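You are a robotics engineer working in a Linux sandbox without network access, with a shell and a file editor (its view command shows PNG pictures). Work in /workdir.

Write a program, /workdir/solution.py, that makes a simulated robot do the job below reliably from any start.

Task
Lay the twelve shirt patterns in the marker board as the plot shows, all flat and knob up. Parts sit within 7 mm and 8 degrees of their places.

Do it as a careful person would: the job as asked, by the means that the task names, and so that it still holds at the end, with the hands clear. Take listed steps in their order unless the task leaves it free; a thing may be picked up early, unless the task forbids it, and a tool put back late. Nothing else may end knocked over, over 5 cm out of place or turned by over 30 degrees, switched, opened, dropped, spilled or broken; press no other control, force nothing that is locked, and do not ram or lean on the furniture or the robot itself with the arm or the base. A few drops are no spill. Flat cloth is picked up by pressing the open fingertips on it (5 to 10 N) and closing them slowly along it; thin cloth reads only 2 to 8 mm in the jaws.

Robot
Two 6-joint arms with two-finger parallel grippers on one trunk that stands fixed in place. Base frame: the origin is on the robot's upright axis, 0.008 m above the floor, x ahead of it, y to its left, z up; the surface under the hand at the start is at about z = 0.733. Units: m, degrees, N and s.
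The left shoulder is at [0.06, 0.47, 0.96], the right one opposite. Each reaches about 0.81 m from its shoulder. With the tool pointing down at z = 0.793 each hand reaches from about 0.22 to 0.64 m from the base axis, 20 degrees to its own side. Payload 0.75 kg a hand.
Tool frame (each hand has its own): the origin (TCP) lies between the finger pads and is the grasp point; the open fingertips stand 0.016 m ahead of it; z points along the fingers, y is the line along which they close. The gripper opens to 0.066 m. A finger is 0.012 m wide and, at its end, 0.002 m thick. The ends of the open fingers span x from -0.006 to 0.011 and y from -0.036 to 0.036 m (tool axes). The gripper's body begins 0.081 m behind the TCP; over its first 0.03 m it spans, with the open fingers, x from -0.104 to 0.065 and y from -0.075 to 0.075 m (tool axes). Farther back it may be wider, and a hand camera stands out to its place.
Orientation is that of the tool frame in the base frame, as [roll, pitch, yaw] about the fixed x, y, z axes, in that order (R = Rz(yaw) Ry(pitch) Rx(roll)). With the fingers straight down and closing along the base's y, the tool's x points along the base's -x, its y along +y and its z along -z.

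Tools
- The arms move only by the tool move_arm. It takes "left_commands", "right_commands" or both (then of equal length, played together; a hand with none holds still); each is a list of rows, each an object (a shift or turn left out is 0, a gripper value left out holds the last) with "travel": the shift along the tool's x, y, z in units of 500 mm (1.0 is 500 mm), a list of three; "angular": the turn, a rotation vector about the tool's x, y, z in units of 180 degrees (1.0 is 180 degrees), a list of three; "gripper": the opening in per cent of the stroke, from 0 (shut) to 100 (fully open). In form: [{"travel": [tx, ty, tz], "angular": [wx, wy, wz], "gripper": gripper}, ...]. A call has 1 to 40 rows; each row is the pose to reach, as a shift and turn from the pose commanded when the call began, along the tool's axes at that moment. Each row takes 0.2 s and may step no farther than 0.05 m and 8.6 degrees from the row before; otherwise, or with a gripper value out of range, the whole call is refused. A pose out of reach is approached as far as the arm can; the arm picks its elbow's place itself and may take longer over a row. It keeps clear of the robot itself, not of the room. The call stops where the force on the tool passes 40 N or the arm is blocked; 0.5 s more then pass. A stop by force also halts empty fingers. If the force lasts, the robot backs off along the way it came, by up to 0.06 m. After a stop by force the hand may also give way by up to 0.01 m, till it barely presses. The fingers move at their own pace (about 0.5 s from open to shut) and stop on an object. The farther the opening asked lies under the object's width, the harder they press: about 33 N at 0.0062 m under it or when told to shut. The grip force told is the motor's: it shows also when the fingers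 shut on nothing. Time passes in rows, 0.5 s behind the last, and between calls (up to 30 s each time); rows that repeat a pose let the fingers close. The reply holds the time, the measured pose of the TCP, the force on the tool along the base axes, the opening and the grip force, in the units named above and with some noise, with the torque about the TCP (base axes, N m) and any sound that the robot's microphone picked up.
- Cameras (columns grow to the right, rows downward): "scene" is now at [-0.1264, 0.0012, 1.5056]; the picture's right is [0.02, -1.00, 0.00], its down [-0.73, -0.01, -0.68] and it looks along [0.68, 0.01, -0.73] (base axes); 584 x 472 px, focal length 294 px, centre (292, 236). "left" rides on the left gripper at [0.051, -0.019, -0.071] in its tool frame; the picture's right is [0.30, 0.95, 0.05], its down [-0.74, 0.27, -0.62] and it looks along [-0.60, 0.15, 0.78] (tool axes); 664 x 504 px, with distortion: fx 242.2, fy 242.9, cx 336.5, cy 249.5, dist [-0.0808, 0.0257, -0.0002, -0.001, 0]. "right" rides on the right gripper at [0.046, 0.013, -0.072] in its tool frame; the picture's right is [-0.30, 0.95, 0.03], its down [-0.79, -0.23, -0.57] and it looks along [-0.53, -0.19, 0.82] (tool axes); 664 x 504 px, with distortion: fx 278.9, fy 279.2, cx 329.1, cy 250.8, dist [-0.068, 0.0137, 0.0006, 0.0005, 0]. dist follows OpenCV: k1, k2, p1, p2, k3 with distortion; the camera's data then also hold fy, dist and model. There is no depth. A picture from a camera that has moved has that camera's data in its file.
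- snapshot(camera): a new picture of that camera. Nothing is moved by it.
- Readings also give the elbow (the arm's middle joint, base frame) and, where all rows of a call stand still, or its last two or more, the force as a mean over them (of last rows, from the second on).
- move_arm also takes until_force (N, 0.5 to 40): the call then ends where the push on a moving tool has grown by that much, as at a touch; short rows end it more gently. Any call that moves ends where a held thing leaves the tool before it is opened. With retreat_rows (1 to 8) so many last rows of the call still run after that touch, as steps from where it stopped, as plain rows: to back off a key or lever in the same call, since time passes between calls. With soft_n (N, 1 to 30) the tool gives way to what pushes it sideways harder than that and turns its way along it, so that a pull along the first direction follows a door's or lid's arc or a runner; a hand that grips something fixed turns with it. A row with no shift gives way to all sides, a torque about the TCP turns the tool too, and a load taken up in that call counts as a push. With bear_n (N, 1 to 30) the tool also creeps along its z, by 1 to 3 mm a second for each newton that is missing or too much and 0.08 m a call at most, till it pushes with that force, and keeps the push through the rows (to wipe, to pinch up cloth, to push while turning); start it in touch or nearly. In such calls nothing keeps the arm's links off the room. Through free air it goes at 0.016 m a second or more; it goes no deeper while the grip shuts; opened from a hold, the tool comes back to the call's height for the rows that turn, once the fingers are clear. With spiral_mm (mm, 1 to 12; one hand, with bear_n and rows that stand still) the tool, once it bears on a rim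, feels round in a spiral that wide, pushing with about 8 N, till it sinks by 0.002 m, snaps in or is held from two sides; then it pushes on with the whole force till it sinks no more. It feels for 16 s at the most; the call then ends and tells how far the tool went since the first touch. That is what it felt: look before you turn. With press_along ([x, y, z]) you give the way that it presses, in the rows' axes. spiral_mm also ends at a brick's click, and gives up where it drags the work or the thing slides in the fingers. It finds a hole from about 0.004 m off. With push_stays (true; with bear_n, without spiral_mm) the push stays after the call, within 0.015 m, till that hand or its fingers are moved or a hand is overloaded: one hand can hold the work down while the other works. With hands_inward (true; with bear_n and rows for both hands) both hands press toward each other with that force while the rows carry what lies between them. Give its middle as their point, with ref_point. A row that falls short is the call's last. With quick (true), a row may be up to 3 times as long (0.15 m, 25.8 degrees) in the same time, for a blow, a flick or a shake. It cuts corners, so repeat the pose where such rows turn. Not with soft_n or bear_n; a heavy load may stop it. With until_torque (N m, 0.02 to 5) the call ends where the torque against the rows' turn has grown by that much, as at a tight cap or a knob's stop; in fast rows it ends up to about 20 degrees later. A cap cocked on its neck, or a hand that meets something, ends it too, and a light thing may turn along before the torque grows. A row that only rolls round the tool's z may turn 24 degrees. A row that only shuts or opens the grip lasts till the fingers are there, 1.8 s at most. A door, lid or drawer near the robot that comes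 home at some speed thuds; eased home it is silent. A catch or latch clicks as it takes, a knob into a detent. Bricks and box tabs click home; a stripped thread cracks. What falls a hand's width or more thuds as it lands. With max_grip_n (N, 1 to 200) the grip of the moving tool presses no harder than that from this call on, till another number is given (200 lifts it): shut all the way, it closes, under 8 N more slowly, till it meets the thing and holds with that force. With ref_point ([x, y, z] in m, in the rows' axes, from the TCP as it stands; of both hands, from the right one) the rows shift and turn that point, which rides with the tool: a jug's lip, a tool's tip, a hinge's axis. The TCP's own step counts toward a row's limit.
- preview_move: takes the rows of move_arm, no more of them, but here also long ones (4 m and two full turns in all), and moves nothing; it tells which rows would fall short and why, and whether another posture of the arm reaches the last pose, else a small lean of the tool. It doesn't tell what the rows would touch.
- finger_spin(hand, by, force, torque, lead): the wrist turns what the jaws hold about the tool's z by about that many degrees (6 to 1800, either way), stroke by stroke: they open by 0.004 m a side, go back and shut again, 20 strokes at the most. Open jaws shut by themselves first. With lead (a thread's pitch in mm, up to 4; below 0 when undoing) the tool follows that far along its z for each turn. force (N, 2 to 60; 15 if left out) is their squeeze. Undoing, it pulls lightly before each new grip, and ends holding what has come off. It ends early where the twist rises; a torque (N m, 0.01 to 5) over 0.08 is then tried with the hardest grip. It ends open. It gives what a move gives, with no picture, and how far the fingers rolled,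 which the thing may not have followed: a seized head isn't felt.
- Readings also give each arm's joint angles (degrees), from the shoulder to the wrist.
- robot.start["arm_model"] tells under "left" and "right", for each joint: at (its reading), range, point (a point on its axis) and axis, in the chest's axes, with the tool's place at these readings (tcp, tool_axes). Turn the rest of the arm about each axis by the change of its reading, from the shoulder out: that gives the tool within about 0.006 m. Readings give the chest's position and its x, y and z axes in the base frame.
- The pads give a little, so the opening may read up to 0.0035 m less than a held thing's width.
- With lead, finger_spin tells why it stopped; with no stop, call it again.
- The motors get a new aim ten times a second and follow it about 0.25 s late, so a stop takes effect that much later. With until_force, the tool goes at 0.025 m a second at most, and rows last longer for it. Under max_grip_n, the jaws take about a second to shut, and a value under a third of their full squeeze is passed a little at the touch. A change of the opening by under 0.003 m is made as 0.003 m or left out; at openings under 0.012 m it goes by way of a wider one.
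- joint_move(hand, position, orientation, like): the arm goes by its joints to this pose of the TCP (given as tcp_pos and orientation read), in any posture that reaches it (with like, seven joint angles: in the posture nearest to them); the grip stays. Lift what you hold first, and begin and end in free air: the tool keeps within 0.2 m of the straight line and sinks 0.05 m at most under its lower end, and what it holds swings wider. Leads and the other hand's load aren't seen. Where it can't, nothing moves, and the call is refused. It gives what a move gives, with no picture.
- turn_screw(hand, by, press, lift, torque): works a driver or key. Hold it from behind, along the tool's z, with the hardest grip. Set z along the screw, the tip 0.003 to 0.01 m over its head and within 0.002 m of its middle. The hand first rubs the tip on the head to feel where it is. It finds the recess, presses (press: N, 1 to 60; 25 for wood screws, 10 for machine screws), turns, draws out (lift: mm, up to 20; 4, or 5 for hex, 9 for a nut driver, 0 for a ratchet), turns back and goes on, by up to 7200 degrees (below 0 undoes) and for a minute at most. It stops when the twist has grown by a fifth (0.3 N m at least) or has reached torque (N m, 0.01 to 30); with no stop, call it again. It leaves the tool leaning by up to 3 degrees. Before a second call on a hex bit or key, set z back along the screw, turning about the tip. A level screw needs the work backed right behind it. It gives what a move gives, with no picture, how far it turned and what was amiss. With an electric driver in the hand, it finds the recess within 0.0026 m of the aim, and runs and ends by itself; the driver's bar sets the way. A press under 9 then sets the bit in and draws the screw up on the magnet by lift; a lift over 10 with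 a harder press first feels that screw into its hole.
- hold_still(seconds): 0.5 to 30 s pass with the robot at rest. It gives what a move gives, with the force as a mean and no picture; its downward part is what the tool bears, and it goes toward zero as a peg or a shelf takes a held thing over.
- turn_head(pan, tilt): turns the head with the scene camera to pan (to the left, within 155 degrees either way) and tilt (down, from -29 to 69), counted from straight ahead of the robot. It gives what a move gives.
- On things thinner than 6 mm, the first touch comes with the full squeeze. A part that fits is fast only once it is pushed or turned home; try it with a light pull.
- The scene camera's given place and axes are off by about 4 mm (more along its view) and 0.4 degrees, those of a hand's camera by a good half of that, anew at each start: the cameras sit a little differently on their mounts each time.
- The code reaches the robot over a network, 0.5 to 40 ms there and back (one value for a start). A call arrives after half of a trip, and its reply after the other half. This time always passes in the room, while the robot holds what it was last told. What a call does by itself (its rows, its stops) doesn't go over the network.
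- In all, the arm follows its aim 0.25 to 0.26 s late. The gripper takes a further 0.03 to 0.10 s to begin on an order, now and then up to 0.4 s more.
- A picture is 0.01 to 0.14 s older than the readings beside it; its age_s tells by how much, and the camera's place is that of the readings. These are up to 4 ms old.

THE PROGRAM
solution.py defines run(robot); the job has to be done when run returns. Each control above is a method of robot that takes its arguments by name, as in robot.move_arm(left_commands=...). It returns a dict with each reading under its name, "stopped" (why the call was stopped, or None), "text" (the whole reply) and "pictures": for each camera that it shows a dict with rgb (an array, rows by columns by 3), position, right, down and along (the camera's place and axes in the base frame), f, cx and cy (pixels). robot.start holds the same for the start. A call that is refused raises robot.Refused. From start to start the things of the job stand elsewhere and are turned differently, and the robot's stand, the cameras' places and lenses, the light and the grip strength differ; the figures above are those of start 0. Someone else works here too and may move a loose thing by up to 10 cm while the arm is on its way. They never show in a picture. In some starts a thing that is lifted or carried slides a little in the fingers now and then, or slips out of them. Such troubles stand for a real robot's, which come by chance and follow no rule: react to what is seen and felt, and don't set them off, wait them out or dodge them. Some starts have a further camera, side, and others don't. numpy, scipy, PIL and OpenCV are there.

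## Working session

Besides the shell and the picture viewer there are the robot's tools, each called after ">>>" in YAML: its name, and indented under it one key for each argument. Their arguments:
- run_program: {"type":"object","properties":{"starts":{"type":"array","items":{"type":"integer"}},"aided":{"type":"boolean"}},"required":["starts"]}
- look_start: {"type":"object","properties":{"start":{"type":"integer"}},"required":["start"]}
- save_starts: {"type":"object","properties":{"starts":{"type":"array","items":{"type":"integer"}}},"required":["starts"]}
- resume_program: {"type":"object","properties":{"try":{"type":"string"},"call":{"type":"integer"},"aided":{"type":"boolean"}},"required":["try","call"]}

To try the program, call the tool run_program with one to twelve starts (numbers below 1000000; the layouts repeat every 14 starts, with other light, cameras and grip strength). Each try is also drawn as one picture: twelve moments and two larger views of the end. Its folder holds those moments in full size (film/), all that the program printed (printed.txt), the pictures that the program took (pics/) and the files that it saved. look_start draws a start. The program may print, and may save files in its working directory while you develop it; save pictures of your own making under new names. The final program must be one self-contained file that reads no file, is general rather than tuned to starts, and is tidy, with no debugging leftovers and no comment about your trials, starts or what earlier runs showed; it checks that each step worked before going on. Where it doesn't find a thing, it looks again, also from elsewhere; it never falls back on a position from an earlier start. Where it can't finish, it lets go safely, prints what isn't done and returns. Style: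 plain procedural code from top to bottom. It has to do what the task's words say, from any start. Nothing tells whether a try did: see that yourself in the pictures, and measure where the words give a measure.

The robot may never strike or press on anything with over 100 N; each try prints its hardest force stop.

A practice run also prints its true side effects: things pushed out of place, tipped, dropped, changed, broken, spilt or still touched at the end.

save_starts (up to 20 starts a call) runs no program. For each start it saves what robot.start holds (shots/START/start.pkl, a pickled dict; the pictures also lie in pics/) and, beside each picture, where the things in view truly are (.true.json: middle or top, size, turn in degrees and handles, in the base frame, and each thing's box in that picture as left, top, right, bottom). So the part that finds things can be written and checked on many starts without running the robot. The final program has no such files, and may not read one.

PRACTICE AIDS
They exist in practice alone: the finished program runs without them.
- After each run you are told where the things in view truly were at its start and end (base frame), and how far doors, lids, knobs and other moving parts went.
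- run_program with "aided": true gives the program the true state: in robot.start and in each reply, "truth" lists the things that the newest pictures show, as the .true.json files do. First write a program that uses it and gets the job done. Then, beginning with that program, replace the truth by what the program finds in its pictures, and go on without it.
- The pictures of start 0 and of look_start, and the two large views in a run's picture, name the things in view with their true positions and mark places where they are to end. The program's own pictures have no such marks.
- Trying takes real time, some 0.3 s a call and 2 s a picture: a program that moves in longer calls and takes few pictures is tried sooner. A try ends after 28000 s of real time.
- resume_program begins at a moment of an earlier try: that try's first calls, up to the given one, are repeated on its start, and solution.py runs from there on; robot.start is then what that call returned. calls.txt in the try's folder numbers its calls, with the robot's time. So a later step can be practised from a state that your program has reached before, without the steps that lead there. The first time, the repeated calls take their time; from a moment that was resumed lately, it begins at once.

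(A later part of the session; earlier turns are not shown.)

```bash
cd /workdir; sed -n 420,860p solution.py
```

```text
    eye = np.linalg.inv(view)[:3, 3]
    if name in ARM:
        rims = []
        for sign in 1, -1:
            corners = finger_sections(ARM[name]['width'], sign)[:2].reshape(-1, 3)
            pixels = project(shot, apply(view, corners)).astype(np.float32)
            points, ways = along(corners[cv2.convexHull(pixels, clockwise=True, returnPoints=False)[:, 0]], MM)
            tip = points[:, 2] > FINGER[1, 0] + MM
            rims.append((points[tip], ways[tip], np.zeros(tip.sum()), (points + corners[4:].mean(0)) / 2, 'finger'))
        return rims
    if name == 'board':
        outer, middle = SQUARE * (BOARD_HALF + FRAME_WIDTH), SQUARE * (BOARD_HALF + 0.6 * FRAME_WIDTH)
        faces = [(SQUARE * BOARD_HALF, WALL_TOP, 0, 0.85 * SQUARE * BOARD_HALF, 'floor'),
                 (outer, FRAME_TOP, FRAME_TOP, middle, 'wood')]
    else:
        within = OUTLINE[name] * np.maximum(0.7, 1 - 16 * MM / np.ptp(OUTLINE[name], axis=0))
        faces = [(OUTLINE[name], PLATE, PLATE, within, KIND[name])]
        if name in SMALL and length(eye) < 0.19:
            faces.append((RING, KNOB_TOP - 0.5 * MM, 0, 0.6 * RING, 'brass'))
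    rims = []
    for corners, z, side, within, colour in faces:
        points, ways = along(at_height(corners, z), np.clip(np.ptp(corners, axis=0).sum() / 70, MM, 3 * MM))
        to_eye = eye - points
        facing = np.sum(to_eye * np.cross(ways, [0, 0, 1]), 1)
        steepest = 0.15 if colour == 'brass' else 0.6
        good = (to_eye[:, 2] > 0.25 * length(to_eye)) & ((side > 0) | (facing < steepest * to_eye[:, 2]))
        if colour == 'wood':  # a ruler covers the frame's near side, and a label the middle of the far one
            good &= (np.abs(points[:, 0]) > 0.08) & (points[:, 1] > -BOARD_HALF[1])
        rims.append((points[good], ways[good], side * (facing[good] > 0),
                     along(at_height(within, z), 2 * MM)[0], colour))
    return rims


def telling(rgb, colour):
    """The channels in which the edges of that colour show best."""
    red, _, blue = np.split(rgb, 3, -1)
    if colour == 'brass':
        return 200 * np.clip((red - blue) / (red + blue + 20), 0, 0.6)
    return 1.5 * red if colour == 'floor' else rgb


def find_edges(shot, pixels, normals, side_width, reach, colour, spots):
    """Looks along each normal for the end of the face: how far off it is, or nan. Shadows make a face's colour
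    vary, so it is taken from the nearest of some spots on it. A lit side looks like the face: an edge with
    another hue beyond it is more likely the side's lower one."""
    steps = np.arange(-np.ceil(reach) - 6, np.ceil(reach + side_width.max()) + 4.1, 0.5)
    profiles = telling(sample(shot['rgb'], pixels[:, None] + steps[:, None] * normals[:, None]), colour)
    nearness = (100 + length(pixels[:, None] - spots) ** 2) ** -3.0
    face = telling(nearness @ sample(shot['rgb'], spots[None])[0] / nearness.sum(1)[:, None], colour)[:, None]
    brightness = np.sum(profiles * face, -1) / (length(face) + 1e-3)
    tint = np.maximum(length(profiles) ** 2 - brightness ** 2, 0)
    unlike = ((brightness - length(face)) / (0.2 * length(face) + 18)) ** 2 + tint / (0.1 * length(face) + 9) ** 2
    face_within = np.exp(-np.roll(unlike, 5, 1) - 0.3 * np.roll(unlike, 9, 1).clip(0, 4))
    hue_beyond = np.roll(np.exp(-tint / (0.14 * brightness + 3) ** 2), -4, 1)
    slope = 2 * length(ndimage.gaussian_filter1d(profiles, 1.3, axis=1, order=1))
    before, after = np.roll(slope, 1, 1), np.roll(slope, -1, 1)
    strength = (slope >= before) * (slope > after) * (slope > 4) * face_within * slope / (slope + 15)
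    peaks = steps + 0.25 * (before - after) / np.minimum(before + after - 2 * slope, -1e-6)
    wide = (side_width[:, None] > 3) & (colour != 'wood')
    offsets = np.hstack([peaks, peaks - side_width[:, None]])
    scores = np.hstack([strength * (1 - 0.7 * wide * (1 - hue_beyond)), strength * wide * (1 - 0.7 * hue_beyond)])
    scores *= (np.abs(offsets) <= reach) * np.exp(-0.5 * (offsets / reach) ** 2)
    best = np.arange(len(pixels)), scores.argmax(1)
    return np.where(scores[best] > 0.04, offsets[best], np.nan)


def measure(shot, name, state, masks, reach):
    """How far the picture's edges lie outside a body's expected outline, in pixels, and how the outline moves
    with the state. Without a reach, looks as far as the estimate is uncertain."""
    views = body_to_camera(shot, name, state + np.vstack([0 * state, 1e-6 * np.eye(len(state))]))
    view, change = views[0], (views[1:, :3] - views[0, :3]).reshape(-1, 12) / 1e-6
    offsets, jacobians, reaches = [np.zeros(0)], [np.zeros((0, len(state)))], [0]
    for points, ways, sides, within, colour in visible_rims(shot, name, view):
        everything = project(shot, apply(view, np.vstack([points, within])))
        mask = masks[int(colour == 'brass')]
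        clear, clear_within = np.split(sample(mask, everything[None])[0] > 0.99, [len(points)])
        spots = everything[None, len(points):]
        shade = 2 if colour in DRAWINGS else 1  # the hand's shadow may lie on a plate
        spots = spots[has_colour(shade * sample(shot['rgb'], spots), colour) & clear_within]
        there = len(spots) > 0.2 * clear_within.sum()
        if clear.sum() < 5 or clear_within.sum() < 3 or (name == 'board' and not there):
            continue
        points, ways, sides = points[clear], ways[clear], sides[clear]
        seen = apply(view, points)
        pixels = project(shot, seen)
        flow = (project(shot, seen[:, None] + 1e-5 * np.eye(3)) - pixels[:, None]) / 1e-5
        normals = np.einsum('na,nab->nb', ways @ view[:3, :3].T, flow)[:, ::-1] * [-1, 1]
        normals /= length(normals)[:, None]
        pull = np.einsum('nab,nb->na', flow, normals)
        jacobian = (pull[:, :, None] * at_height(points, 1)[:, None]).reshape(-1, 12) @ change.T
        side_width = np.abs(pull @ view[:3, 2]) * sides
        jacobian[:, BLOCK['edge bias']] = np.minimum(side_width[:, None], [0, 1, 4, 0]) + [1, 0, 0, colour == 'brass']
        pixels += normals * (jacobian * state)[:, BLOCK['edge bias']].sum(1, keepdims=True)
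        spread = np.sqrt(np.sum(jacobian @ COVARIANCE * jacobian, 1)).mean()
        if colour == 'wood' and (reach or 3 * spread + 2) > 8:  # from afar, the ruler on the frame would mislead
            continue
        reaches.append(reach or np.clip(3 * spread + 2, 4, 50))
        offsets.append(find_edges(shot, pixels, normals, side_width, reaches[-1], colour, spots) if there
                       else np.full(len(points), np.nan))
        jacobians.append(jacobian)
    return np.concatenate(offsets), np.vstack(jacobians), max(reaches)


def fit(shot, name, needed):
    """Corrects the estimate by a body's outline if that share of it lies on edges, near where it was expected.
    Returns the share (0 if it doesn't fit), or None if the body is out of view."""
    masks = clear_views(shot, name)
    restart('edge bias', [0, 0, 0, 0.9], FIRST_DOUBT['edge bias'])
    step, reach, fine_rounds = np.zeros_like(MEAN), None, 0
    while fine_rounds < 2:
        offsets, jacobian, reach = measure(shot, name, MEAN + step, masks, reach)
        hit = np.isfinite(offsets)
        if len(offsets) < (15 if name in HELD else 30):
            return None
        active = np.flatnonzero(np.abs(jacobian).max(0) > 1e-4)
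        jacobian, prior = jacobian[hit][:, active], COVARIANCE[np.ix_(active, active)]
        misses = offsets[hit]
        wanted = misses + jacobian @ step[active]
        for width in reach * np.array([0.6, 0.4, 0.25, 0.2]):
            weights = 30 / max(len(misses), 30) / (0.6 * width) ** 2 / (1 + (misses / width) ** 2) ** 2
            information = jacobian.T * weights @ jacobian
            damping = np.linalg.inv(np.eye(len(active)) + information @ prior)
            force = damping @ (jacobian.T * weights @ wanted)
            step = COVARIANCE[:, active] @ force
            misses = wanted - jacobian @ step[active]
        fine_rounds += reach <= 4
        reach = max(3, 0.6 * reach)
    share = np.sum(np.abs(misses) < 1.3) / len(offsets)
    if share < needed or force @ prior @ force > 40:
        return 0
    MEAN[:] += step
    COVARIANCE[:] -= COVARIANCE[:, active] @ damping @ information @ COVARIANCE[active]
    COVARIANCE[:] = (COVARIANCE + COVARIANCE.T) / 2
    return share


# ---------------------------------------------------------------- finding things

CARD = {}    # the pose of the plot's middle on its card, and half its width and height
PLACES = {}  # pattern: its pose in the board's nominal drawing


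def blobs(mask):
    """The outlines of a mask's patches, the largest first."""
    mask = cv2.morphologyEx(mask.astype(np.uint8), cv2.MORPH_OPEN, np.ones((3, 3)))
    return sorted(cv2.findContours(mask, cv2.RETR_EXTERNAL, cv2.CHAIN_APPROX_NONE)[0], key=cv2.contourArea)[::-1]


def edge_field(rgb):
    """Edge strength from 0 to 1 as complex numbers, at twice the angle of the edge."""
    gradient = (ndimage.gaussian_filter(rgb, (1.2, 1.2, 0), order=(0, 1, 0))
                + 1j * ndimage.gaussian_filter(rgb, (1.2, 1.2, 0), order=(1, 0, 0)))
    return -np.sum(gradient ** 2, -1) / (np.sum(np.abs(gradient) ** 2, -1) + 4 ** 2)


def best_match(field, name, spots, yaws, knob_shift=(0, 0), bonus=0):
    """Where in a plan view of one pixel per nominal mm the pattern lies best: score, knob's pixel and yaw."""
    def agreement(points, ways):
        columns, rows = np.moveaxis((spots[:, None] + points).round().astype(int), -1, 0)
        values = field[rows.clip(0, field.shape[0] - 1), columns.clip(0, field.shape[1] - 1)]
        return (values @ (ways @ [1, -1j]) ** 2).real / len(points)

    spots = spots.reshape(-1, 2)
    ring, ring_ways = along(RING / MM, 9)
    points, ways = along(OUTLINE[name] / MM, np.ptp(OUTLINE[name], axis=0).sum() / MM / 40)
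    scores = np.array([agreement(points @ turn.T, ways @ turn.T) for turn in turned(yaws)[:, :2, :2]])
    scores = 0.8 * scores + 0.2 * agreement(ring + knob_shift, ring_ways) + bonus
    yaw, spot = np.unravel_index(scores.argmax(), scores.shape)
    return scores.max(), spots[spot], yaws[yaw]


def find_board(shot):
    points = table_grid(2 * MM)
    rgb, in_view = seen_at(shot, at_height(points, table() + WALL_TOP))
    for blob in blobs(has_colour(rgb, 'floor') & in_view)[:3]:
        centre, sides, angle = cv2.minAreaRect(blob)
        if np.allclose(np.sort(sides) * MM, np.sort(BOARD_HALF), rtol=0.2):
            yaw = ((angle + 45) % 90 - 135) * DEG
            set_pose('board', turned(yaw, [*(points[0, 0] + 2 * MM * np.array(centre)), table()]), doubt(12, 3))
            if fit(shot, 'board', 0.5):
                return True
    return False


def match_near(shot, name, patch):
    """The pattern's best pose with its knob close to a patch of points, and how well it matches there."""
    eye, step = camera_pose(shot)[:3, 3], MM * size()
    ground = ground_under(patch.mean(0))
    patch = onto_level(eye, patch, ground + (0.7 * KNOB_TOP if KIND[name] == 'yoke' else PLATE))
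    middle = patch.mean(0)
    window = middle + step * grid(np.arange(-135, 136), np.arange(-135, 136))
    rgb, in_view = seen_at(shot, at_height(window, ground + PLATE))
    field = edge_field(rgb) * in_view
    knob_shift = (onto_level(eye, np.r_[middle, ground + KNOB_TOP * size()], ground + PLATE) - middle) / step
    hull = cv2.convexHull(np.float32((patch - window[0, 0]) / step))
    spots = np.array([(x, y) for x in range(87, 184, 2) for y in range(87, 184, 2)
                      if cv2.pointPolygonTest(hull, (x, y), True) > -10])
    brass = sample(cv2.blur(np.float32(has_colour(rgb, 'brass')), (9, 9)), (spots + knob_shift)[None])[0]
    _, spot, yaw = best_match(field, name, spots, np.arange(0, 360, 3) * DEG, knob_shift, 0.2 * brass)
    span = np.arange(-2, 2.1, 0.5)
    score, spot, yaw = best_match(field, name, spot + grid(span, span), yaw + span * DEG, knob_shift)
    return score, turned(yaw, [*(window[0, 0] + spot * step), ground])


def patches(shot, name):
    """The outlines in the room of what may be the pattern: by its colour, or by its knob's if it is as white as
    the table."""
    points, level, eye = table_grid(2 * MM), table() + PLATE, camera_pose(shot)[:3, 3]
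    if 'plan' not in shot:
        shot['plan'] = seen_at(shot, at_height(points, level))
    rgb, in_view = shot['plan']
    by_knob = name == 'yoke'
    mask = has_colour(rgb, 'brass' if by_knob else KIND[name]) & in_view
    mask &= (length(points - eye[:2]) < 1.7 * (eye[2] - level)) & (room(at_height(points, level)) > 0)
    mask = np.uint8(mask & on_table(points))
    known = [footprint(other) + [0, 0, PLATE] for other in FOUND - {name} if by_knob or KIND[other] == KIND[name]]
    for rim in known + list(frame_bars(0, FRAME_TOP) if by_knob else []):
        blot(mask, (onto_level(eye, rim, level) - points[0, 0]) / (2 * MM), 1, hull=False)
    mask = cv2.dilate(cv2.medianBlur(mask, 3), np.ones((2, 2)))  # keeps a plate that is seen edge on
    area = 240 if by_knob else cv2.contourArea(np.float32(OUTLINE[name] / MM))
    return [at_height(points[0, 0] + 2 * MM * blob[:, 0], level)
            for blob in blobs(mask) if 0.12 < 4 * cv2.contourArea(blob) / area < 2.6]


def find_pattern(shot, name):
    """Seeks a pattern that lies flat anywhere in the picture."""
    matches = [match_near(shot, name, patch) for patch in patches(shot, name)]
    score, pose = max(matches, key=lambda match: match[0], default=(0, None))
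    FOUND.discard(name)
    if score > 0.55:
        set_pose(name, pose, doubt(3, 5))
        if fit(shot, name, 0.72) != 0:
            FOUND.add(name)
    return name in FOUND


def note_clues(shot, name):
    """Adds the layers that speak for the pattern: its plate's colour, brass, and the edge field's two parts."""
    rgb, field = shot['rgb'], edge_field(shot['rgb'])
    plate = has_colour(rgb, KIND[name])
    if name == 'yoke':  # it stands out only from its own shadow
        plate &= cv2.blur(rgb[..., 2], (3, 3)) > 1.02 * cv2.blur(rgb[..., 2], (35, 35))
    layers = np.dstack([plate, has_colour(rgb, 'brass'), field.real, field.imag])
    shot['clues'] = np.float32(layers * clear_views(shot, name)[1, ..., None])
    shot['from room'] = np.linalg.inv(camera_pose(shot))
    return shot


def likeness(shot, name, poses):
    """For each pose of the pattern, how well its plate, knob and outline agree with the picture's clues."""
    views = shot['from room'] @ poses
    eyes = np.linalg.inv(views)[:, None, :3, 3]
    rim, ways = along(at_height(OUTLINE[name], 0), np.ptp(OUTLINE[name], axis=0).sum() / 16)
    upper = (np.sum((eyes - rim) * np.cross(ways, [0, 0, 1]), -1) > 0) != (eyes[..., 2] > 0)
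    contour = rim + upper[..., None] * [0, 0, PLATE]
    parts = (rim + np.cross([0, 0, 1.5 * MM], ways) + [0, 0, PLATE / 2], 0.6 * KNOB[::3] + [0, 0, 0.3 * KNOB_TOP],
             contour, contour + MM * ways)
    plate, knob, outline, ahead = (project(shot, apply(views, size() * part)) for part in parts)
    edges = sample(shot['clues'], outline)[..., 2:] @ [1, 1j] * np.exp(-2j * np.angle((ahead - outline) @ [1, 1j]))
    return np.stack([sample(shot['clues'], plate)[..., 0].mean(1), sample(shot['clues'], knob)[..., 1].mean(1),
                     edges.real.mean(1)], -1)


def match_anyhow(shots, name, point):
    """The pose near a point that agrees best with several pictures, however the pattern lies, and its likeness.
    Many guesses climb by ever smaller random steps, and the worst drop out."""
    def score(poses):
        return sum(likeness(shot, name, poses) for shot in shots) @ [1, 0.7, 1.5]

    random, poses = np.random.default_rng(0), []
    spots = random.uniform([*point - 0.05, table()], [*point + 0.05, table() + 0.045], (30000, 3))
    votes = sum(sample(shot['clues'], project(shot, apply(shot['from room'], spots))[None])[0] for shot in shots)
    for layer, height in enumerate((PLATE / 2, 0.6 * KNOB_TOP)):
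        likely = spots[np.argsort(20 * length(spots[:, :2] - point) - votes[:, layer])[:100]].repeat(80, 0)
        yaws, tilts = random.uniform(-np.pi, np.pi, (2, len(likely), 1))
        tilts = tilts * turned(random.laplace(0, 0.4, len(likely)))[:, :3, 0] * (1 if name in SMALL else 0.15)
        guesses = turned(yaws[:, 0], likely) @ frame(turn=tilts) @ frame((0, 0, -height))
        poses.append(guesses[np.argsort(-score(guesses))[:200]])
    poses, arms = np.vstack(poses), np.abs(OUTLINE[name]).max(0)[[1, 0, 0]]
    for count, stride in zip(np.geomspace(400, 1, 50).astype(int), np.geomspace(4 * MM, 0.15 * MM, 50)):
        steps = random.normal(0, stride, (len(poses), 16, 6)) * np.linspace(0, 1.3, 16)[:, None]
        tries = poses[:, None] @ frame(steps[..., :3], 1.5 * steps[..., 3:] / arms)
        scores = score(np.vstack(tries)).reshape(len(poses), -1)
        best = np.argsort(-scores.max(1))[:count]
        poses = tries[best, scores[best].argmax(1)]
    return poses[0], np.mean([likeness(shot, name, poses)[0] for shot in shots], 0)


def onto_level(eye, points, z):
    """Where the rays from the eye through the points meet that height."""
    return eye[:2] + (points - eye)[..., :2] * (z - eye[2]) / (points - eye)[..., 2:]


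def in_board(points):
    """Points of the room in the board's nominal drawing."""
    board = body_pose('board')
    return (points[..., :2] - board[:2, 3]) @ board[:2, :2] / size()


def on_table(points):
    """The board is screwed on halfway along the table."""
    x, y = np.moveaxis(size() * in_board(points), -1, 0)
    return (np.abs(x) < 0.62) & (-0.25 < y) & (y < 0.45)


def frame_bars(overhang, z):
    """The outlines in the room of the four bars of the board's frame, the near and the far one that much wider."""
    inner, outer = SQUARE * BOARD_HALF, SQUARE * (BOARD_HALF + FRAME_WIDTH + [0, overhang])
    bars = np.array([[inner[k - 1], outer[k - 1], outer[k], inner[k]] for k in range(4)])
    return apply(body_pose('board'), size() * at_height(bars, z))


def footprint(name, pose=None):
    return apply(body_pose(name) if pose is None else pose, size() * at_height(OUTLINE[name], 0))


def solid(name, pose):
    """Points on all edges of the pattern's plate and knob."""
    rim = np.vstack([OUTLINE[name], along(OUTLINE[name], 4 * MM)[0]])
    return apply(pose, size() * np.vstack([KNOB, at_height(rim, 0), at_height(rim, PLATE)]))


def over_board(points, margin=0):
    return np.all(np.abs(in_board(points)) < BOARD_HALF + margin, -1)


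def ground_under(point):
    return table() + FLOOR * size() * over_board(point)


def lying_flat(pose):
    return turned(yaw_of(pose), [*pose[:2, 3], ground_under(pose[:3, 3])])


def find_plot(shot):
    """Points in line with the plot's corners, counter-clockwise from its lower left, or None."""
    wall = np.roll(at_height(grid(np.arange(0.6, -0.6, -MM), np.arange(0.55, 1.2, MM)), 0.8), 1, -1)
    rgb, in_view = seen_at(shot, wall)
    for blob in blobs((np.ptp(rgb, axis=-1) > 0.22 * rgb.max(-1)) & in_view)[:4]:
        within = cv2.fillPoly(np.zeros(in_view.shape, np.uint8), [blob], 1) > 0
        hull = cv2.convexHull(blob)
        corners = cv2.approxPolyDP(hull, 0.04 * cv2.arcLength(hull, True), True)[:, 0]
        shares = [has_colour(rgb[within][None], kind).mean() for kind in ('back', 'sleeve', 'left front')]
        if len(corners) != 4 or min(shares) < 0.05:
            continue
        corners = np.roll(corners, -corners.sum(1).argmin(), 0)
        lines = []
        for start, end in zip(corners, np.roll(corners, -1, 0)):
            outward = (end - start)[::-1] * [1, -1]
            band = start + grid(np.linspace(-0.03, 0.04, 81), np.linspace(0.05, 0.95, 40)) @ [outward, end - start]
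            whiter = ndimage.gaussian_filter1d(sample(rgb.min(-1), band), 3, order=1)
            dx, dy, x, y = cv2.fitLine(band[np.arange(40), whiter.argmax(1)], cv2.DIST_L1, 0, 0.01, 0.001).ravel()
            lines.append(np.cross([x, y, 1], [dx, dy, 0]))
        crossings = np.cross(np.roll(lines, 1, 0), lines)
        return wall[0, 0] + crossings[:, :2] / crossings[:, 2:] @ [[0, -MM, 0], [0, 0, MM]]
    return None


def find_card(shot):
    """Finds how the plot stands: it has the board's shape, and its lower edge is just above the table."""
    corners = find_plot(shot)
    if corners is None:
        return False
    camera = camera_pose(shot)
    rays = apply(np.linalg.inv(camera), corners)
    _, turn, shift = cv2.solvePnP(at_height(SQUARE * BOARD_HALF, 0), rays[:, :2] / rays[:, 2:], np.eye(3), None)
    pose = frame(turn=turn_of(camera)) @ frame(shift.ravel(), turn.ravel())
    scale = (table() + 0.012 - camera[2, 3]) / (pose @ [0, -BOARD_HALF[1], 0, 1])[2]
    CARD.update(pose=frame(camera[:3, 3] + scale * pose[:3, 3], turn_of(pose)), half=scale * BOARD_HALF)
    return True


def read_plot(shot):
    """Each pattern's place as a pose in the board's nominal drawing, or None if the picture doesn't show them all."""
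    corners = find_plot(shot)
    if corners is None:
        return None
    half = (BOARD_HALF / MM + 5).round()
    sheet = grid(np.arange(-half[0], half[0] + 1), np.arange(-half[1], half[1] + 1))
    warp = cv2.getPerspectiveTransform(np.float32(SQUARE * BOARD_HALF / MM), np.float32(corners[:, 1:]))
    points = np.roll(at_height(cv2.perspectiveTransform(sheet, warp), corners[0, 0]), 1, -1)
    rgb = seen_at(shot, points)[0]
    field, free, places = edge_field(rgb), np.ones(sheet.shape[:2], np.uint8), {}
    for name in KIND:
        spots = 2 * np.argwhere(free[::2, ::2])[:, ::-1]
        _, spot, yaw = best_match(field, name, spots, np.arange(4) * 90 * DEG)
        span = np.arange(-2, 2.1, 0.25)
        score, spot, yaw = best_match(field, name, spot + grid(span, span), np.array([yaw]))
        if score < 0.5:
            return None
        places[name] = turned(yaw, [*((spot - half) * MM), FLOOR])
        blot(free, apply(places[name], at_height(OUTLINE[name], 0))[:, :2] / MM + half, 1, hull=False)
    return places


# ---------------------------------------------------------------- planning

DECK = np.array([0.175, 0.6, 0.85])  # how far the robot's own deck extends ahead, sideways and up
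AISLE = 0.67                         # how far the room is free to either side of the board's middle
STROKE = 0.066                       # how far the fingers open
PAD = np.array([2.5, 0, 9]) * MM     # the point between the fingers that goes onto a knob's axis
GRIPPER = MM * np.array([(x, sign * y, z) for sign in (-1, 0, 1) for x, y, z in (
    (-104, 35, -90), (-110, 35, -140), (-30, 75, -81), (30, 75, -81), (68, 30, -63), (80, 35, -110))])
FINGER_BACKS = np.array([(x, y, 0.003) for x in (-0.004, 0.0025, 0.009) for y in (-0.018, 0.018)])
YAWS = np.arange(24) * 15 * DEG
LEANS = np.array([-42, -36, -29, -20, -10, 0, 12, 22, 30, 36, 41]) * DEG
REGRIP_COST, HOPELESS = 4, 60  # on the scale of strain()


def pointing(yaw, lean, point):
    """The tool pose that has that point of the tool at the origin, and leans toward the yaw from straight down."""
    return turned(yaw) @ frame(turn=np.multiply.outer(np.pi - lean, [0, 1, 0])) @ frame(-np.asarray(point))


def tip_height(tools):
    return apply(tools, np.array([(x, 0, FINGER[0, 0]) for x in FINGER[0, 1:3]]))[..., 2].min(-1)


def grasps():
    """Tool poses on a knob in its pattern's frame, by lean and yaw. The fingertips stay just above the plate."""
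    poses = pointing(YAWS, LEANS[:, None], PAD)
    poses[..., 2, 3] += PLATE * size() + 3 * MM - tip_height(poses)
    return poses


def room(points):
    """How far points are from the robot's deck and shoulders, the furniture beside the table and the plot's card."""
    distance = np.min([(np.abs(points) - DECK).max(-1), AISLE - size() * np.abs(in_board(points)[..., 0]),
                       length(np.abs(points[..., :2]) - ARM['left']['points'][1, :2]) - 0.085], 0)
    if CARD:
        x, y, z = np.moveaxis(apply(np.linalg.inv(CARD['pose']), points), -1, 0)
        wide, high = CARD['half']
        outside = [-0.02 - wide - x, x - 2 * wide, y - 1.4 * high, z - 0.01, -0.15 - z]
        distance = np.minimum(distance, np.max(outside, 0))
    return distance


def strain(hand, poses, name=None):
    """How awkward tool poses are: about 1 near a joint's limit or an obstacle, and steeply more beyond."""
    offsets = MEAN[BLOCK[hand + ' offset']]
    _, shoulder, elbow, twist, wrist, roll = np.moveaxis(inverse(hand, poses) - offsets, -1, 0) / DEG
```

```bash
cd /workdir; sed -n 860,1200p solution.py
```

```text
    _, shoulder, elbow, twist, wrist, roll = np.moveaxis(inverse(hand, poses) - offsets, -1, 0) / DEG
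    body = apply(poses, GRIPPER)
    beneath = table() + FRAME_TOP * over_board(body, 0.05)
    margins = [(67.5 - shoulder) / 3, (elbow - 33) / 6, (160 - elbow) / 6, (110 - np.abs(twist)) / 10,
               (wrist - 14) / 5, (120 - wrist) / 4, (168 - np.abs(roll)) / 6, (room(body).min(-1) - 0.005) / 0.01]
    crowding = 0
    for other in FOUND - {name}:
        knob = raised(body_pose(other), KNOB_TOP)[:3, 3]
        beneath = np.maximum(beneath, knob[2] * (length(body[..., :2] - knob[:2]) < 0.05))
        crowding += 20 * np.exp(-length((apply(poses, FINGER_BACKS) - knob) * [1, 1, 0.4]).min(-1) / (4 * MM))
    margins = np.array(margins + [((body[..., 2] - beneath).min(-1) - 0.01) / 0.006])
    return crowding + np.where(margins > 0, np.exp(-np.abs(margins)), 1 - 30 * margins).sum(0)


def clearance_map(corner, extent, spacing, free, taken):
    """A function that tells how far points lie within the free outlines and outside the taken ones."""
    mask = np.zeros(np.round(np.divide(extent, spacing)).astype(int)[::-1], np.uint8)
    for value, outlines in (1, free), (0, taken):
        for outline in outlines:
            cv2.fillPoly(mask, [np.int32(16 * (outline[:, :2] - corner) / spacing)], value, shift=4)
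    distance = spacing * (cv2.distanceTransform(mask, cv2.DIST_L2, 5) - cv2.distanceTransform(1 - mask, cv2.DIST_L2, 5))
    return lambda points: ndimage.map_coordinates(distance.T, np.moveaxis(points[..., :2] - corner, -1, 0) / spacing,
                                                  order=0, mode='nearest')


def free_ground(name):
    """Tells how far points are from the board's frame and brackets and from the other patterns. The table
    ends soon before the board, so only the strip in line with the board counts."""
    strip = apply(body_pose('board'), size() * at_height(SQUARE * (0.45, BOARD_HALF[1] + 0.03), 0))
    taken = [*frame_bars(0.03, 0), *(footprint(other) for other in FOUND - {name})]
    return clearance_map((0.1, -0.8), (0.8, 1.6), MM, [strip], taken)


def resting_spots(name):
    """Spots in and beside the board where the pattern can be put down for a new grip, and at which yaws."""
    points = grid(np.arange(0.27, 0.55, 0.025), np.arange(-0.33, 0.34, 0.03)).reshape(-1, 2)
    spots = frame(np.c_[points, ground_under(points)])
    rim = size() * at_height(np.vstack([OUTLINE[name], along(OUTLINE[name], 0.012)[0], 0.5 * OUTLINE[name]]), 0)
    rims = apply(spots[:, None] @ turned(YAWS), rim)
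    free = (free_ground(name)(rims).min(-1) > 0.012) & (room(rims).min(-1) > 0.02)
    return spots[free.any(1)], free[free.any(1)]


def blindness(name, hand):
    """By lean and yaw, a cost that grows as the fingers hide more of the held pattern's outline."""
    shot, rim = ARM[hand]['shot'], size() * at_height(along(OUTLINE[name], 2 * MM)[0], PLATE)
    pixels = project(shot, apply(np.linalg.inv(grasps() @ ARM[hand]['mount']), rim))
    in_view = sample(open_view(shot, 2 * KNOB_RADIUS), np.vstack(pixels)).mean(1)
    return (0.22 / (in_view.reshape(len(LEANS), -1) + 0.05)) ** 2


def mistrust(hand, tools, failed):
    """A cost for tool poses near those at which that hand has failed."""
    return sum(2 * np.exp(-(length(apply(tools, GRIPPER) - apply(tool, GRIPPER)).mean(-1) / 0.05) ** 2)
               for other, tool in failed if other == hand)


def grasp_costs(name, poses, failed):
    """The cost of each grasp on the pattern at those poses, by hand, lean and yaw. A forward lean costs most:
    it brings the camera down, to where it sees the outlines poorly."""
    tools = poses[..., None, None, :, :] @ grasps()
    leaning = np.where(LEANS > 0, 1.2, 0.5) * (LEANS / (30 * DEG)) ** 2
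    return np.stack([strain(hand, tools, name) + leaning[:, None] + blindness(name, hand)
                     + mistrust(hand, tools, failed) for hand in ARM], -3)


def from_board(place):
    """A pose in the board's nominal drawing as a pose in the room."""
    return body_pose('board') @ turned(yaw_of(place), size() * place[:3, 3])


def in_place(name):
    """Whether the pattern lies flat and within the job's 7 mm and 8 degrees, less what the estimate may be off."""
    if name not in FOUND - ASLANT:
        return False
    error = np.linalg.inv(from_board(PLACES[name])) @ body_pose(name)
    turn = wrapped(2 * yaw_of(error)) / 2 if KIND[name] == 'cuff' else yaw_of(error)
    shift = np.mean(footprint(name, error) - footprint(name, np.eye(4)), 0)
    return length(shift[:2]) < 5.2 * MM and abs(turn) < 5 * DEG


def blocked(name):
    """Whether a stray pattern lies in this one's place."""
    place = np.float32(footprint(name, from_board(PLACES[name]))[:, :2] / MM)
    return any(cv2.pointPolygonTest(place, tuple(point[:2] / MM), True) > 1.5
               for other in FOUND - {name} if not in_place(other) for point in along(footprint(other), 3 * MM)[0])


def plan_move(name, failed):
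    """The hand and grasp for the pattern's next move, and where to put it down if one grasp can't take it
    to its place, or if that isn't free."""
    at_start, at_place = grasp_costs(name, np.array([body_pose(name), from_board(PLACES[name])]), failed)
    if KIND[name] == 'cuff':  # the same either way round
        at_place = np.minimum(at_place, np.roll(at_place, len(YAWS) // 2, -1))
    direct = onward = at_place + 1000 * blocked(name)
    spots, free = resting_spots(name)
    if (at_start + direct).min() > REGRIP_COST and len(spots):
        unturned = grasp_costs(name, spots, failed)
        unturned[over_board(spots[:, :3, 3])] += 100 * blocked(name)
        at_rest = np.stack([np.roll(unturned, -k, -1) for k in range(len(YAWS))], 1)
        at_rest[~free] = np.inf
        for _ in range(2):
            by_rest = at_rest + REGRIP_COST + (at_rest + np.minimum(onward, at_place)).min((2, 3, 4), keepdims=True)
            onward = np.minimum(direct, by_rest.min((0, 1)))
    choice = np.unravel_index((at_start + onward).argmin(), onward.shape)
    rest = None
    if onward[choice] < direct[choice]:
        spot, yaw = np.unravel_index(by_rest[(..., *choice)].argmin(), free.shape)
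        rest = spots[spot] @ turned(YAWS[yaw])
    return list(ARM)[choice[0]], grasps()[choice[1:]], rest


def plan_righting(name, failed):
    """For a toppled pattern: a hand, its pose and opening for the grip, and its pose for letting go. The fingers
    take the knob from the side, or all of the pattern where it is narrow. Then the hand leans the other way, so
    that the pattern drops onto its foot, or else lies better for the next try."""
    pose, yaws = body_pose(name), np.arange(72) * 5 * DEG
    corners, knob, across = solid(name, pose), pose[:3, 2], turned(yaws)[:, :3, 1]
    widths, endwise, bearing = np.ptp(corners @ across.T, axis=0), np.abs(across @ knob), np.arctan2(*knob[1::-1])
    by_knob = widths > 0.038
    depths = np.where(by_knob, 14, 3 + 8 * endwise) * MM * size()
    grips = frame(pose[:3, 3] + np.outer(depths, knob)) @ pointing(yaws, LEANS[:, None], PAD)
    grips[..., 2, 3] += np.maximum(corners[:, 2].min() + 0.5 * MM - tip_height(grips), -2 * MM)
    knob_in_hand = knob @ grips[..., :3, :3]
    tilts = np.arccos(np.clip(knob_in_hand @ pointing(0, LEANS, PAD)[:, 2, :3].T, -1, 1)) / DEG
    toppling = np.interp(tilts, [20, 40, 60, 180], [0, 2, 8, 12])
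    costs = (toppling.min(-1) + (2 * np.sin(2 * (yaws - bearing)) * length(knob[:2])) ** 2
             + np.where(by_knob, (5 * endwise) ** 4 + np.exp(1 + 10 * knob_in_hand[..., 2]), widths / 0.02))
    costs = np.array([costs + strain(hand, grips, name) + mistrust(hand, grips, failed) for hand in ARM])
    side, lean, yaw = np.unravel_index(costs.argmin(), costs.shape)
    hand, grip = list(ARM)[side], grips[lean, yaw]

    spots, free = resting_spots(name)
    ends = pointing(YAWS, LEANS[:, None], PAD)
    ends[..., 2, 3] += MM - np.minimum(tip_height(ends), apply(ends @ np.linalg.inv(grip), corners)[..., 2].min(-1))
    ends = np.array([*spots, frame(lying_flat(pose)[:3, 3])])[:, None, None] @ ends
    strains = strain(hand, ends, name)
    next_try = np.minimum(strains[:, 1], np.roll(strains[:, -2], len(YAWS) // 2, -1)).clip(0, 4)
    next_try = np.roll(next_try, round((yaws[yaw] - bearing) / YAWS[1]), -1) - 4 * np.r_[free.mean(1), -1][:, None]
    best = np.argmin(strains + toppling[lean, yaw][:, None] + next_try[:, None])
    opening = 20 + 100 * (0.013 if by_knob[yaw] else widths[yaw]) / STROKE
    return hand, grip, opening, ends.reshape(-1, 4, 4)[best]


def packing(name):
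    """Two poses close to the pattern's place: where it has most room to come down between the walls and the
    patterns that are there, and where it then leaves most room for those still to come; and the first one's gap."""
    laid = [other for other in FOUND - {name} if over_board(body_pose(other)[:3, 3])]
    area = -BOARD_HALF - 0.015, 2 * BOARD_HALF + 0.03, 0.2 * MM
    present = clearance_map(*area, [SQUARE * BOARD_HALF], [in_board(footprint(other)) for other in laid])
    coming = clearance_map(*area, [SQUARE], [apply(PLACES[other], at_height(OUTLINE[other], 0))
                                             for other in set(KIND) - {name, *laid}])
    shifts = grid(np.arange(-4.5, 4.6, 0.3), np.arange(-4.5, 4.6, 0.3)) * MM
    shifts = at_height(shifts[length(shifts) < 4.3 * MM], 0)
    poses = (frame(shifts) @ PLACES[name] @ turned(np.arange(-2, 2.1, 0.5)[:, None] * DEG)).reshape(-1, 4, 4)
    rim = at_height(np.vstack([OUTLINE[name], along(OUTLINE[name], 2 * MM)[0]]), 0)
    rims = apply(poses, rim)
    gaps = present(rims).min(1) / MM
    astray = length(rims - apply(PLACES[name], rim)).max(1) / MM
    askew = np.abs(wrapped(yaw_of(poses) - yaw_of(PLACES[name]))) / DEG
    entry = np.argmax(np.minimum(gaps, 4) - 0.1 * astray - 0.2 * askew
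                      - 0.02 * np.exp(-present(rims) / (2 * MM)).sum(1))
    in_the_way = np.exp(-coming(rims).clip(0, 0.03) / (3 * MM)).sum(1)
    way = length(rims - rims[entry]).max(1) / MM
    final = np.argmin(in_the_way + 0.1 * way + 2 * askew
                      + 1000 * np.maximum(0.5 - gaps, 0) + 100 * np.maximum(astray - 2.5, 0))
    return poses[entry], poses[final], gaps[entry] * MM


def route(hand, start, goal):
    """Tool poses from start to goal, on the curve and with the way round that strain the arm least."""
    share = np.linspace(0, 1, 25)
    unturned = turned(-heading(start)) @ frame(-start[:3, 3]) @ start
    tilting = unturned @ frame(turn=np.outer(share, turn_of(unturned.T @ turned(-heading(goal)) @ goal)))
    straight = start[:3, 3] + np.outer(share, goal[:3, 3] - start[:3, 3])
    inward = np.outer(4 * share * (1 - share), ([0.42, 0.25 * SIDES[hand], 0] - straight[12]) * [1, 1, 0])
    swing, name, routes = wrapped(heading(goal) - heading(start)), next(iter(HELD), None), []
    for turn in swing, swing - np.copysign(2 * np.pi, swing):
        for bulge in 0, 0.5, 1, 1.5:
            for progress in share, share ** 2, 1 - (1 - share) ** 2:
                poses = turned(heading(start) + turn * progress, straight + bulge * inward) @ tilting
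                cost = strain(hand, poses, name).mean() + 0.03 * abs(turn) + 0.1 * bulge
                cost += 100 * (np.abs(np.diff(inverse(hand, poses), axis=0)).max() > np.pi)  # past a joint's end
                if name:
                    cost += np.exp(-room(footprint(name, poses @ in_hand(name))).min(1) / 0.008).mean()
                routes.append((cost, poses))
    return min(routes, key=lambda candidate: candidate[0])[1][1:]


def heading(tool):
    """The yaw of a tool that points downward."""
    return np.arctan2(-tool[0, 1], tool[1, 1])


def in_hand(name):
    return np.linalg.inv(tool_pose(HELD[name][0])) @ body_pose(name)


# ---------------------------------------------------------------- moving

SAG = np.array([0, 0.147, 0.14, 0.4, 0.4, 0]) * DEG           # how far the soft joints yield to 1 N m
STICTION = np.array([0.15, 0.1, 0.15, 0.2, 0.2, 0.2]) * DEG   # how far short they stop, without load
JOINT_STEP = 4 * DEG                                          # per row; if the shoulder lags, the hand dips
TRAVEL_HEIGHT = 0.075                                         # of the TCP above the table, at least
WIDE, AROUND_KNOB, OFF_KNOB, SHUT = 100, 38, 28, 0            # openings in per cent


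def between(start, goal, shift, turn, least=0):
    """Poses in at least so many even steps from start to goal, none longer than that shift and turn."""
    change = np.linalg.inv(start) @ goal
    count = int(max(length(change[:3, 3]) / shift, length(turn_of(change)) / turn, least)) + 1
    share = np.arange(1, count + 1)[:, None] / count
    return list(start @ frame(share * change[:3, 3], share * turn_of(change)))


def play(robot, hand, commands, opening=None):
    """Sends commanded poses as rows. Returns whether the arm got through them."""
    arm = ARM[hand]
    for first in range(0, len(commands), 40):
        batch = commands[first:first + 40]
        rows = [{'travel': (change[:3, 3] / 0.5).tolist(), 'angular': (turn_of(change) / np.pi).tolist()}
                for change in np.linalg.inv(arm['command']) @ batch]
        if opening is not None:
            rows[0]['gripper'] = opening
        try:
            reply = robot.move_arm(**{hand + '_commands': rows})
        except robot.Refused as refusal:
            print('A move of the %s arm was refused: %s' % (hand, refusal))
            return False
        note_readings(reply)
        arm['command'] = batch[-1]
        if reply['stopped'] or any('out of reach' in key for key in reply):
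            arm.update(command=forward(hand, arm['angles'] + lag(hand, arm['angles'], 0)), adrift=True)
            return False
    return True


def jump(robot, hand, pose):
    """Goes to a pose as the arm reads it; from then on the commanded pose is known exactly."""
    orientation = Rotation.from_matrix(pose[:3, :3]).as_euler('xyz', degrees=True)
    posture = np.insert(inverse(hand, pose) / DEG, 2, 0)
    try:
        note_readings(robot.joint_move(hand=hand, position=pose[:3, 3].tolist(), orientation=orientation.tolist(),
                                       like=posture.tolist()))
        ARM[hand].update(command=pose, adrift=False)
    except robot.Refused as refusal:
        print('The %s arm could not be set anew: %s' % (hand, refusal))


def lag(hand, angles, ways):
    """How far the command has to lie beyond those angles for joints that reach them moving those ways."""
    torque = gravity_torque(hand, angles)
    bias, friction = ARM[hand]['extra_lag']
    return bias - SAG * torque + ways * (STICTION + 0.1 * DEG * np.abs(torque) + friction)


def drive(robot, hand, poses, opening=None, free=True):
    """Takes the tool through true poses. In free air, what the joints miss at the end is allowed for next time."""
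    arm = ARM[hand]
    angles, commands = arm['angles'], [arm['command']]
    for pose in poses:
        true_angles = inverse(hand, pose @ np.linalg.inv(block_frame(hand + ' stray', MEAN)))
        before, angles = angles, true_angles - joint_error(hand, true_angles - joint_error(hand, true_angles))
        ways = np.clip((angles - before) / (0.05 * DEG), -1, 1)
        steps = np.abs(angles - before)[:3].max() / JOINT_STEP
        commands += between(commands[-1], forward(hand, angles + lag(hand, angles, ways)), 0.04, 8 * DEG, steps)
    done = play(robot, hand, commands[1:] + commands[-1:], opening)
    if done and free:
        miss = np.clip(angles - arm['angles'], -0.5 * DEG, 0.5 * DEG)
        arm['extra_lag'] = np.clip(arm['extra_lag'] + 0.2 * miss * [np.abs(ways), ways], -0.8 * DEG, 0.8 * DEG)
    return done


def move(robot, hand, goal, opening=None, free=True):
    return drive(robot, hand, between(tool_pose(hand), goal, 0.012, 5 * DEG), opening, free)


def settle(robot, hand, goal, points, tolerance, free=True):
    """Moves until those points of the tool are that close to where the goal has them; asks less with each try.
    Returns whether they are at least roughly there."""
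    def error():
        return length((apply(goal, points) - apply(tool_pose(hand), points)) * [1, 1, 0.7]).max()

    for attempt in range(12 if free else 3):
        if error() < tolerance * (1 + 0.1 * attempt) or not move(robot, hand, goal, free=free):
            break
    return error() < 4 * MM


def set_opening(robot, hand, opening):
    play(robot, hand, [ARM[hand]['command']] * 3, opening)


def clear_above(pose):
    return raised(pose, max(0, table() + TRAVEL_HEIGHT - pose[2, 3]))


def travel(robot, hand, goal, opening=None):
    """Rises clear of the knobs and goes to the goal, or to above it if it lies lower."""
    if strain(hand, goal, next(iter(HELD), None)) > HOPELESS:
        return False
    if tool_pose(hand)[2, 3] < table() + TRAVEL_HEIGHT - 0.005:
        move(robot, hand, clear_above(tool_pose(hand)))
    if ARM[hand]['adrift']:
        jump(robot, hand, raised(forward(hand, ARM[hand]['angles']), 0.02))
    return drive(robot, hand, route(hand, clear_above(tool_pose(hand)), clear_above(goal)), opening)


def parking_pose(hand):
    return frame((0.29, 0.47 * SIDES[hand], 1.05)) @ pointing(0, 0, (0, 0, 0))


def park(robot, hand):
    if length(tool_pose(hand)[:3, 3] - parking_pose(hand)[:3, 3]) > 0.06:
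        travel(robot, hand, parking_pose(hand))


def make_way(robot, hand):
    """Parks the other arm."""
    park(robot, 'right' if hand == 'left' else 'left')


# ---------------------------------------------------------------- looking

def follow(shot, name):
    """Fits a pattern where it was, or in a wider range if it fits better there. Returns as fit does."""
    share = fit(shot, name, 0.6 if name in HELD else 0.7)
    if share is None or share > 0.9:
        return share
    covariance = COVARIANCE.copy()
    loosen(name, slack(2, 8, 2.5, 4) if name in HELD else doubt(3, 4))
    better = fit(shot, name, max(0.72, share + 0.1))
    if not better:
        COVARIANCE[:] = covariance
    return better or share


def look(robot, hand):
    """Takes a picture and corrects the estimate by it. Its "seen" tells for each pattern how well it fitted."""
    shot = take_picture(robot, hand)
    for name in FOUND:
```

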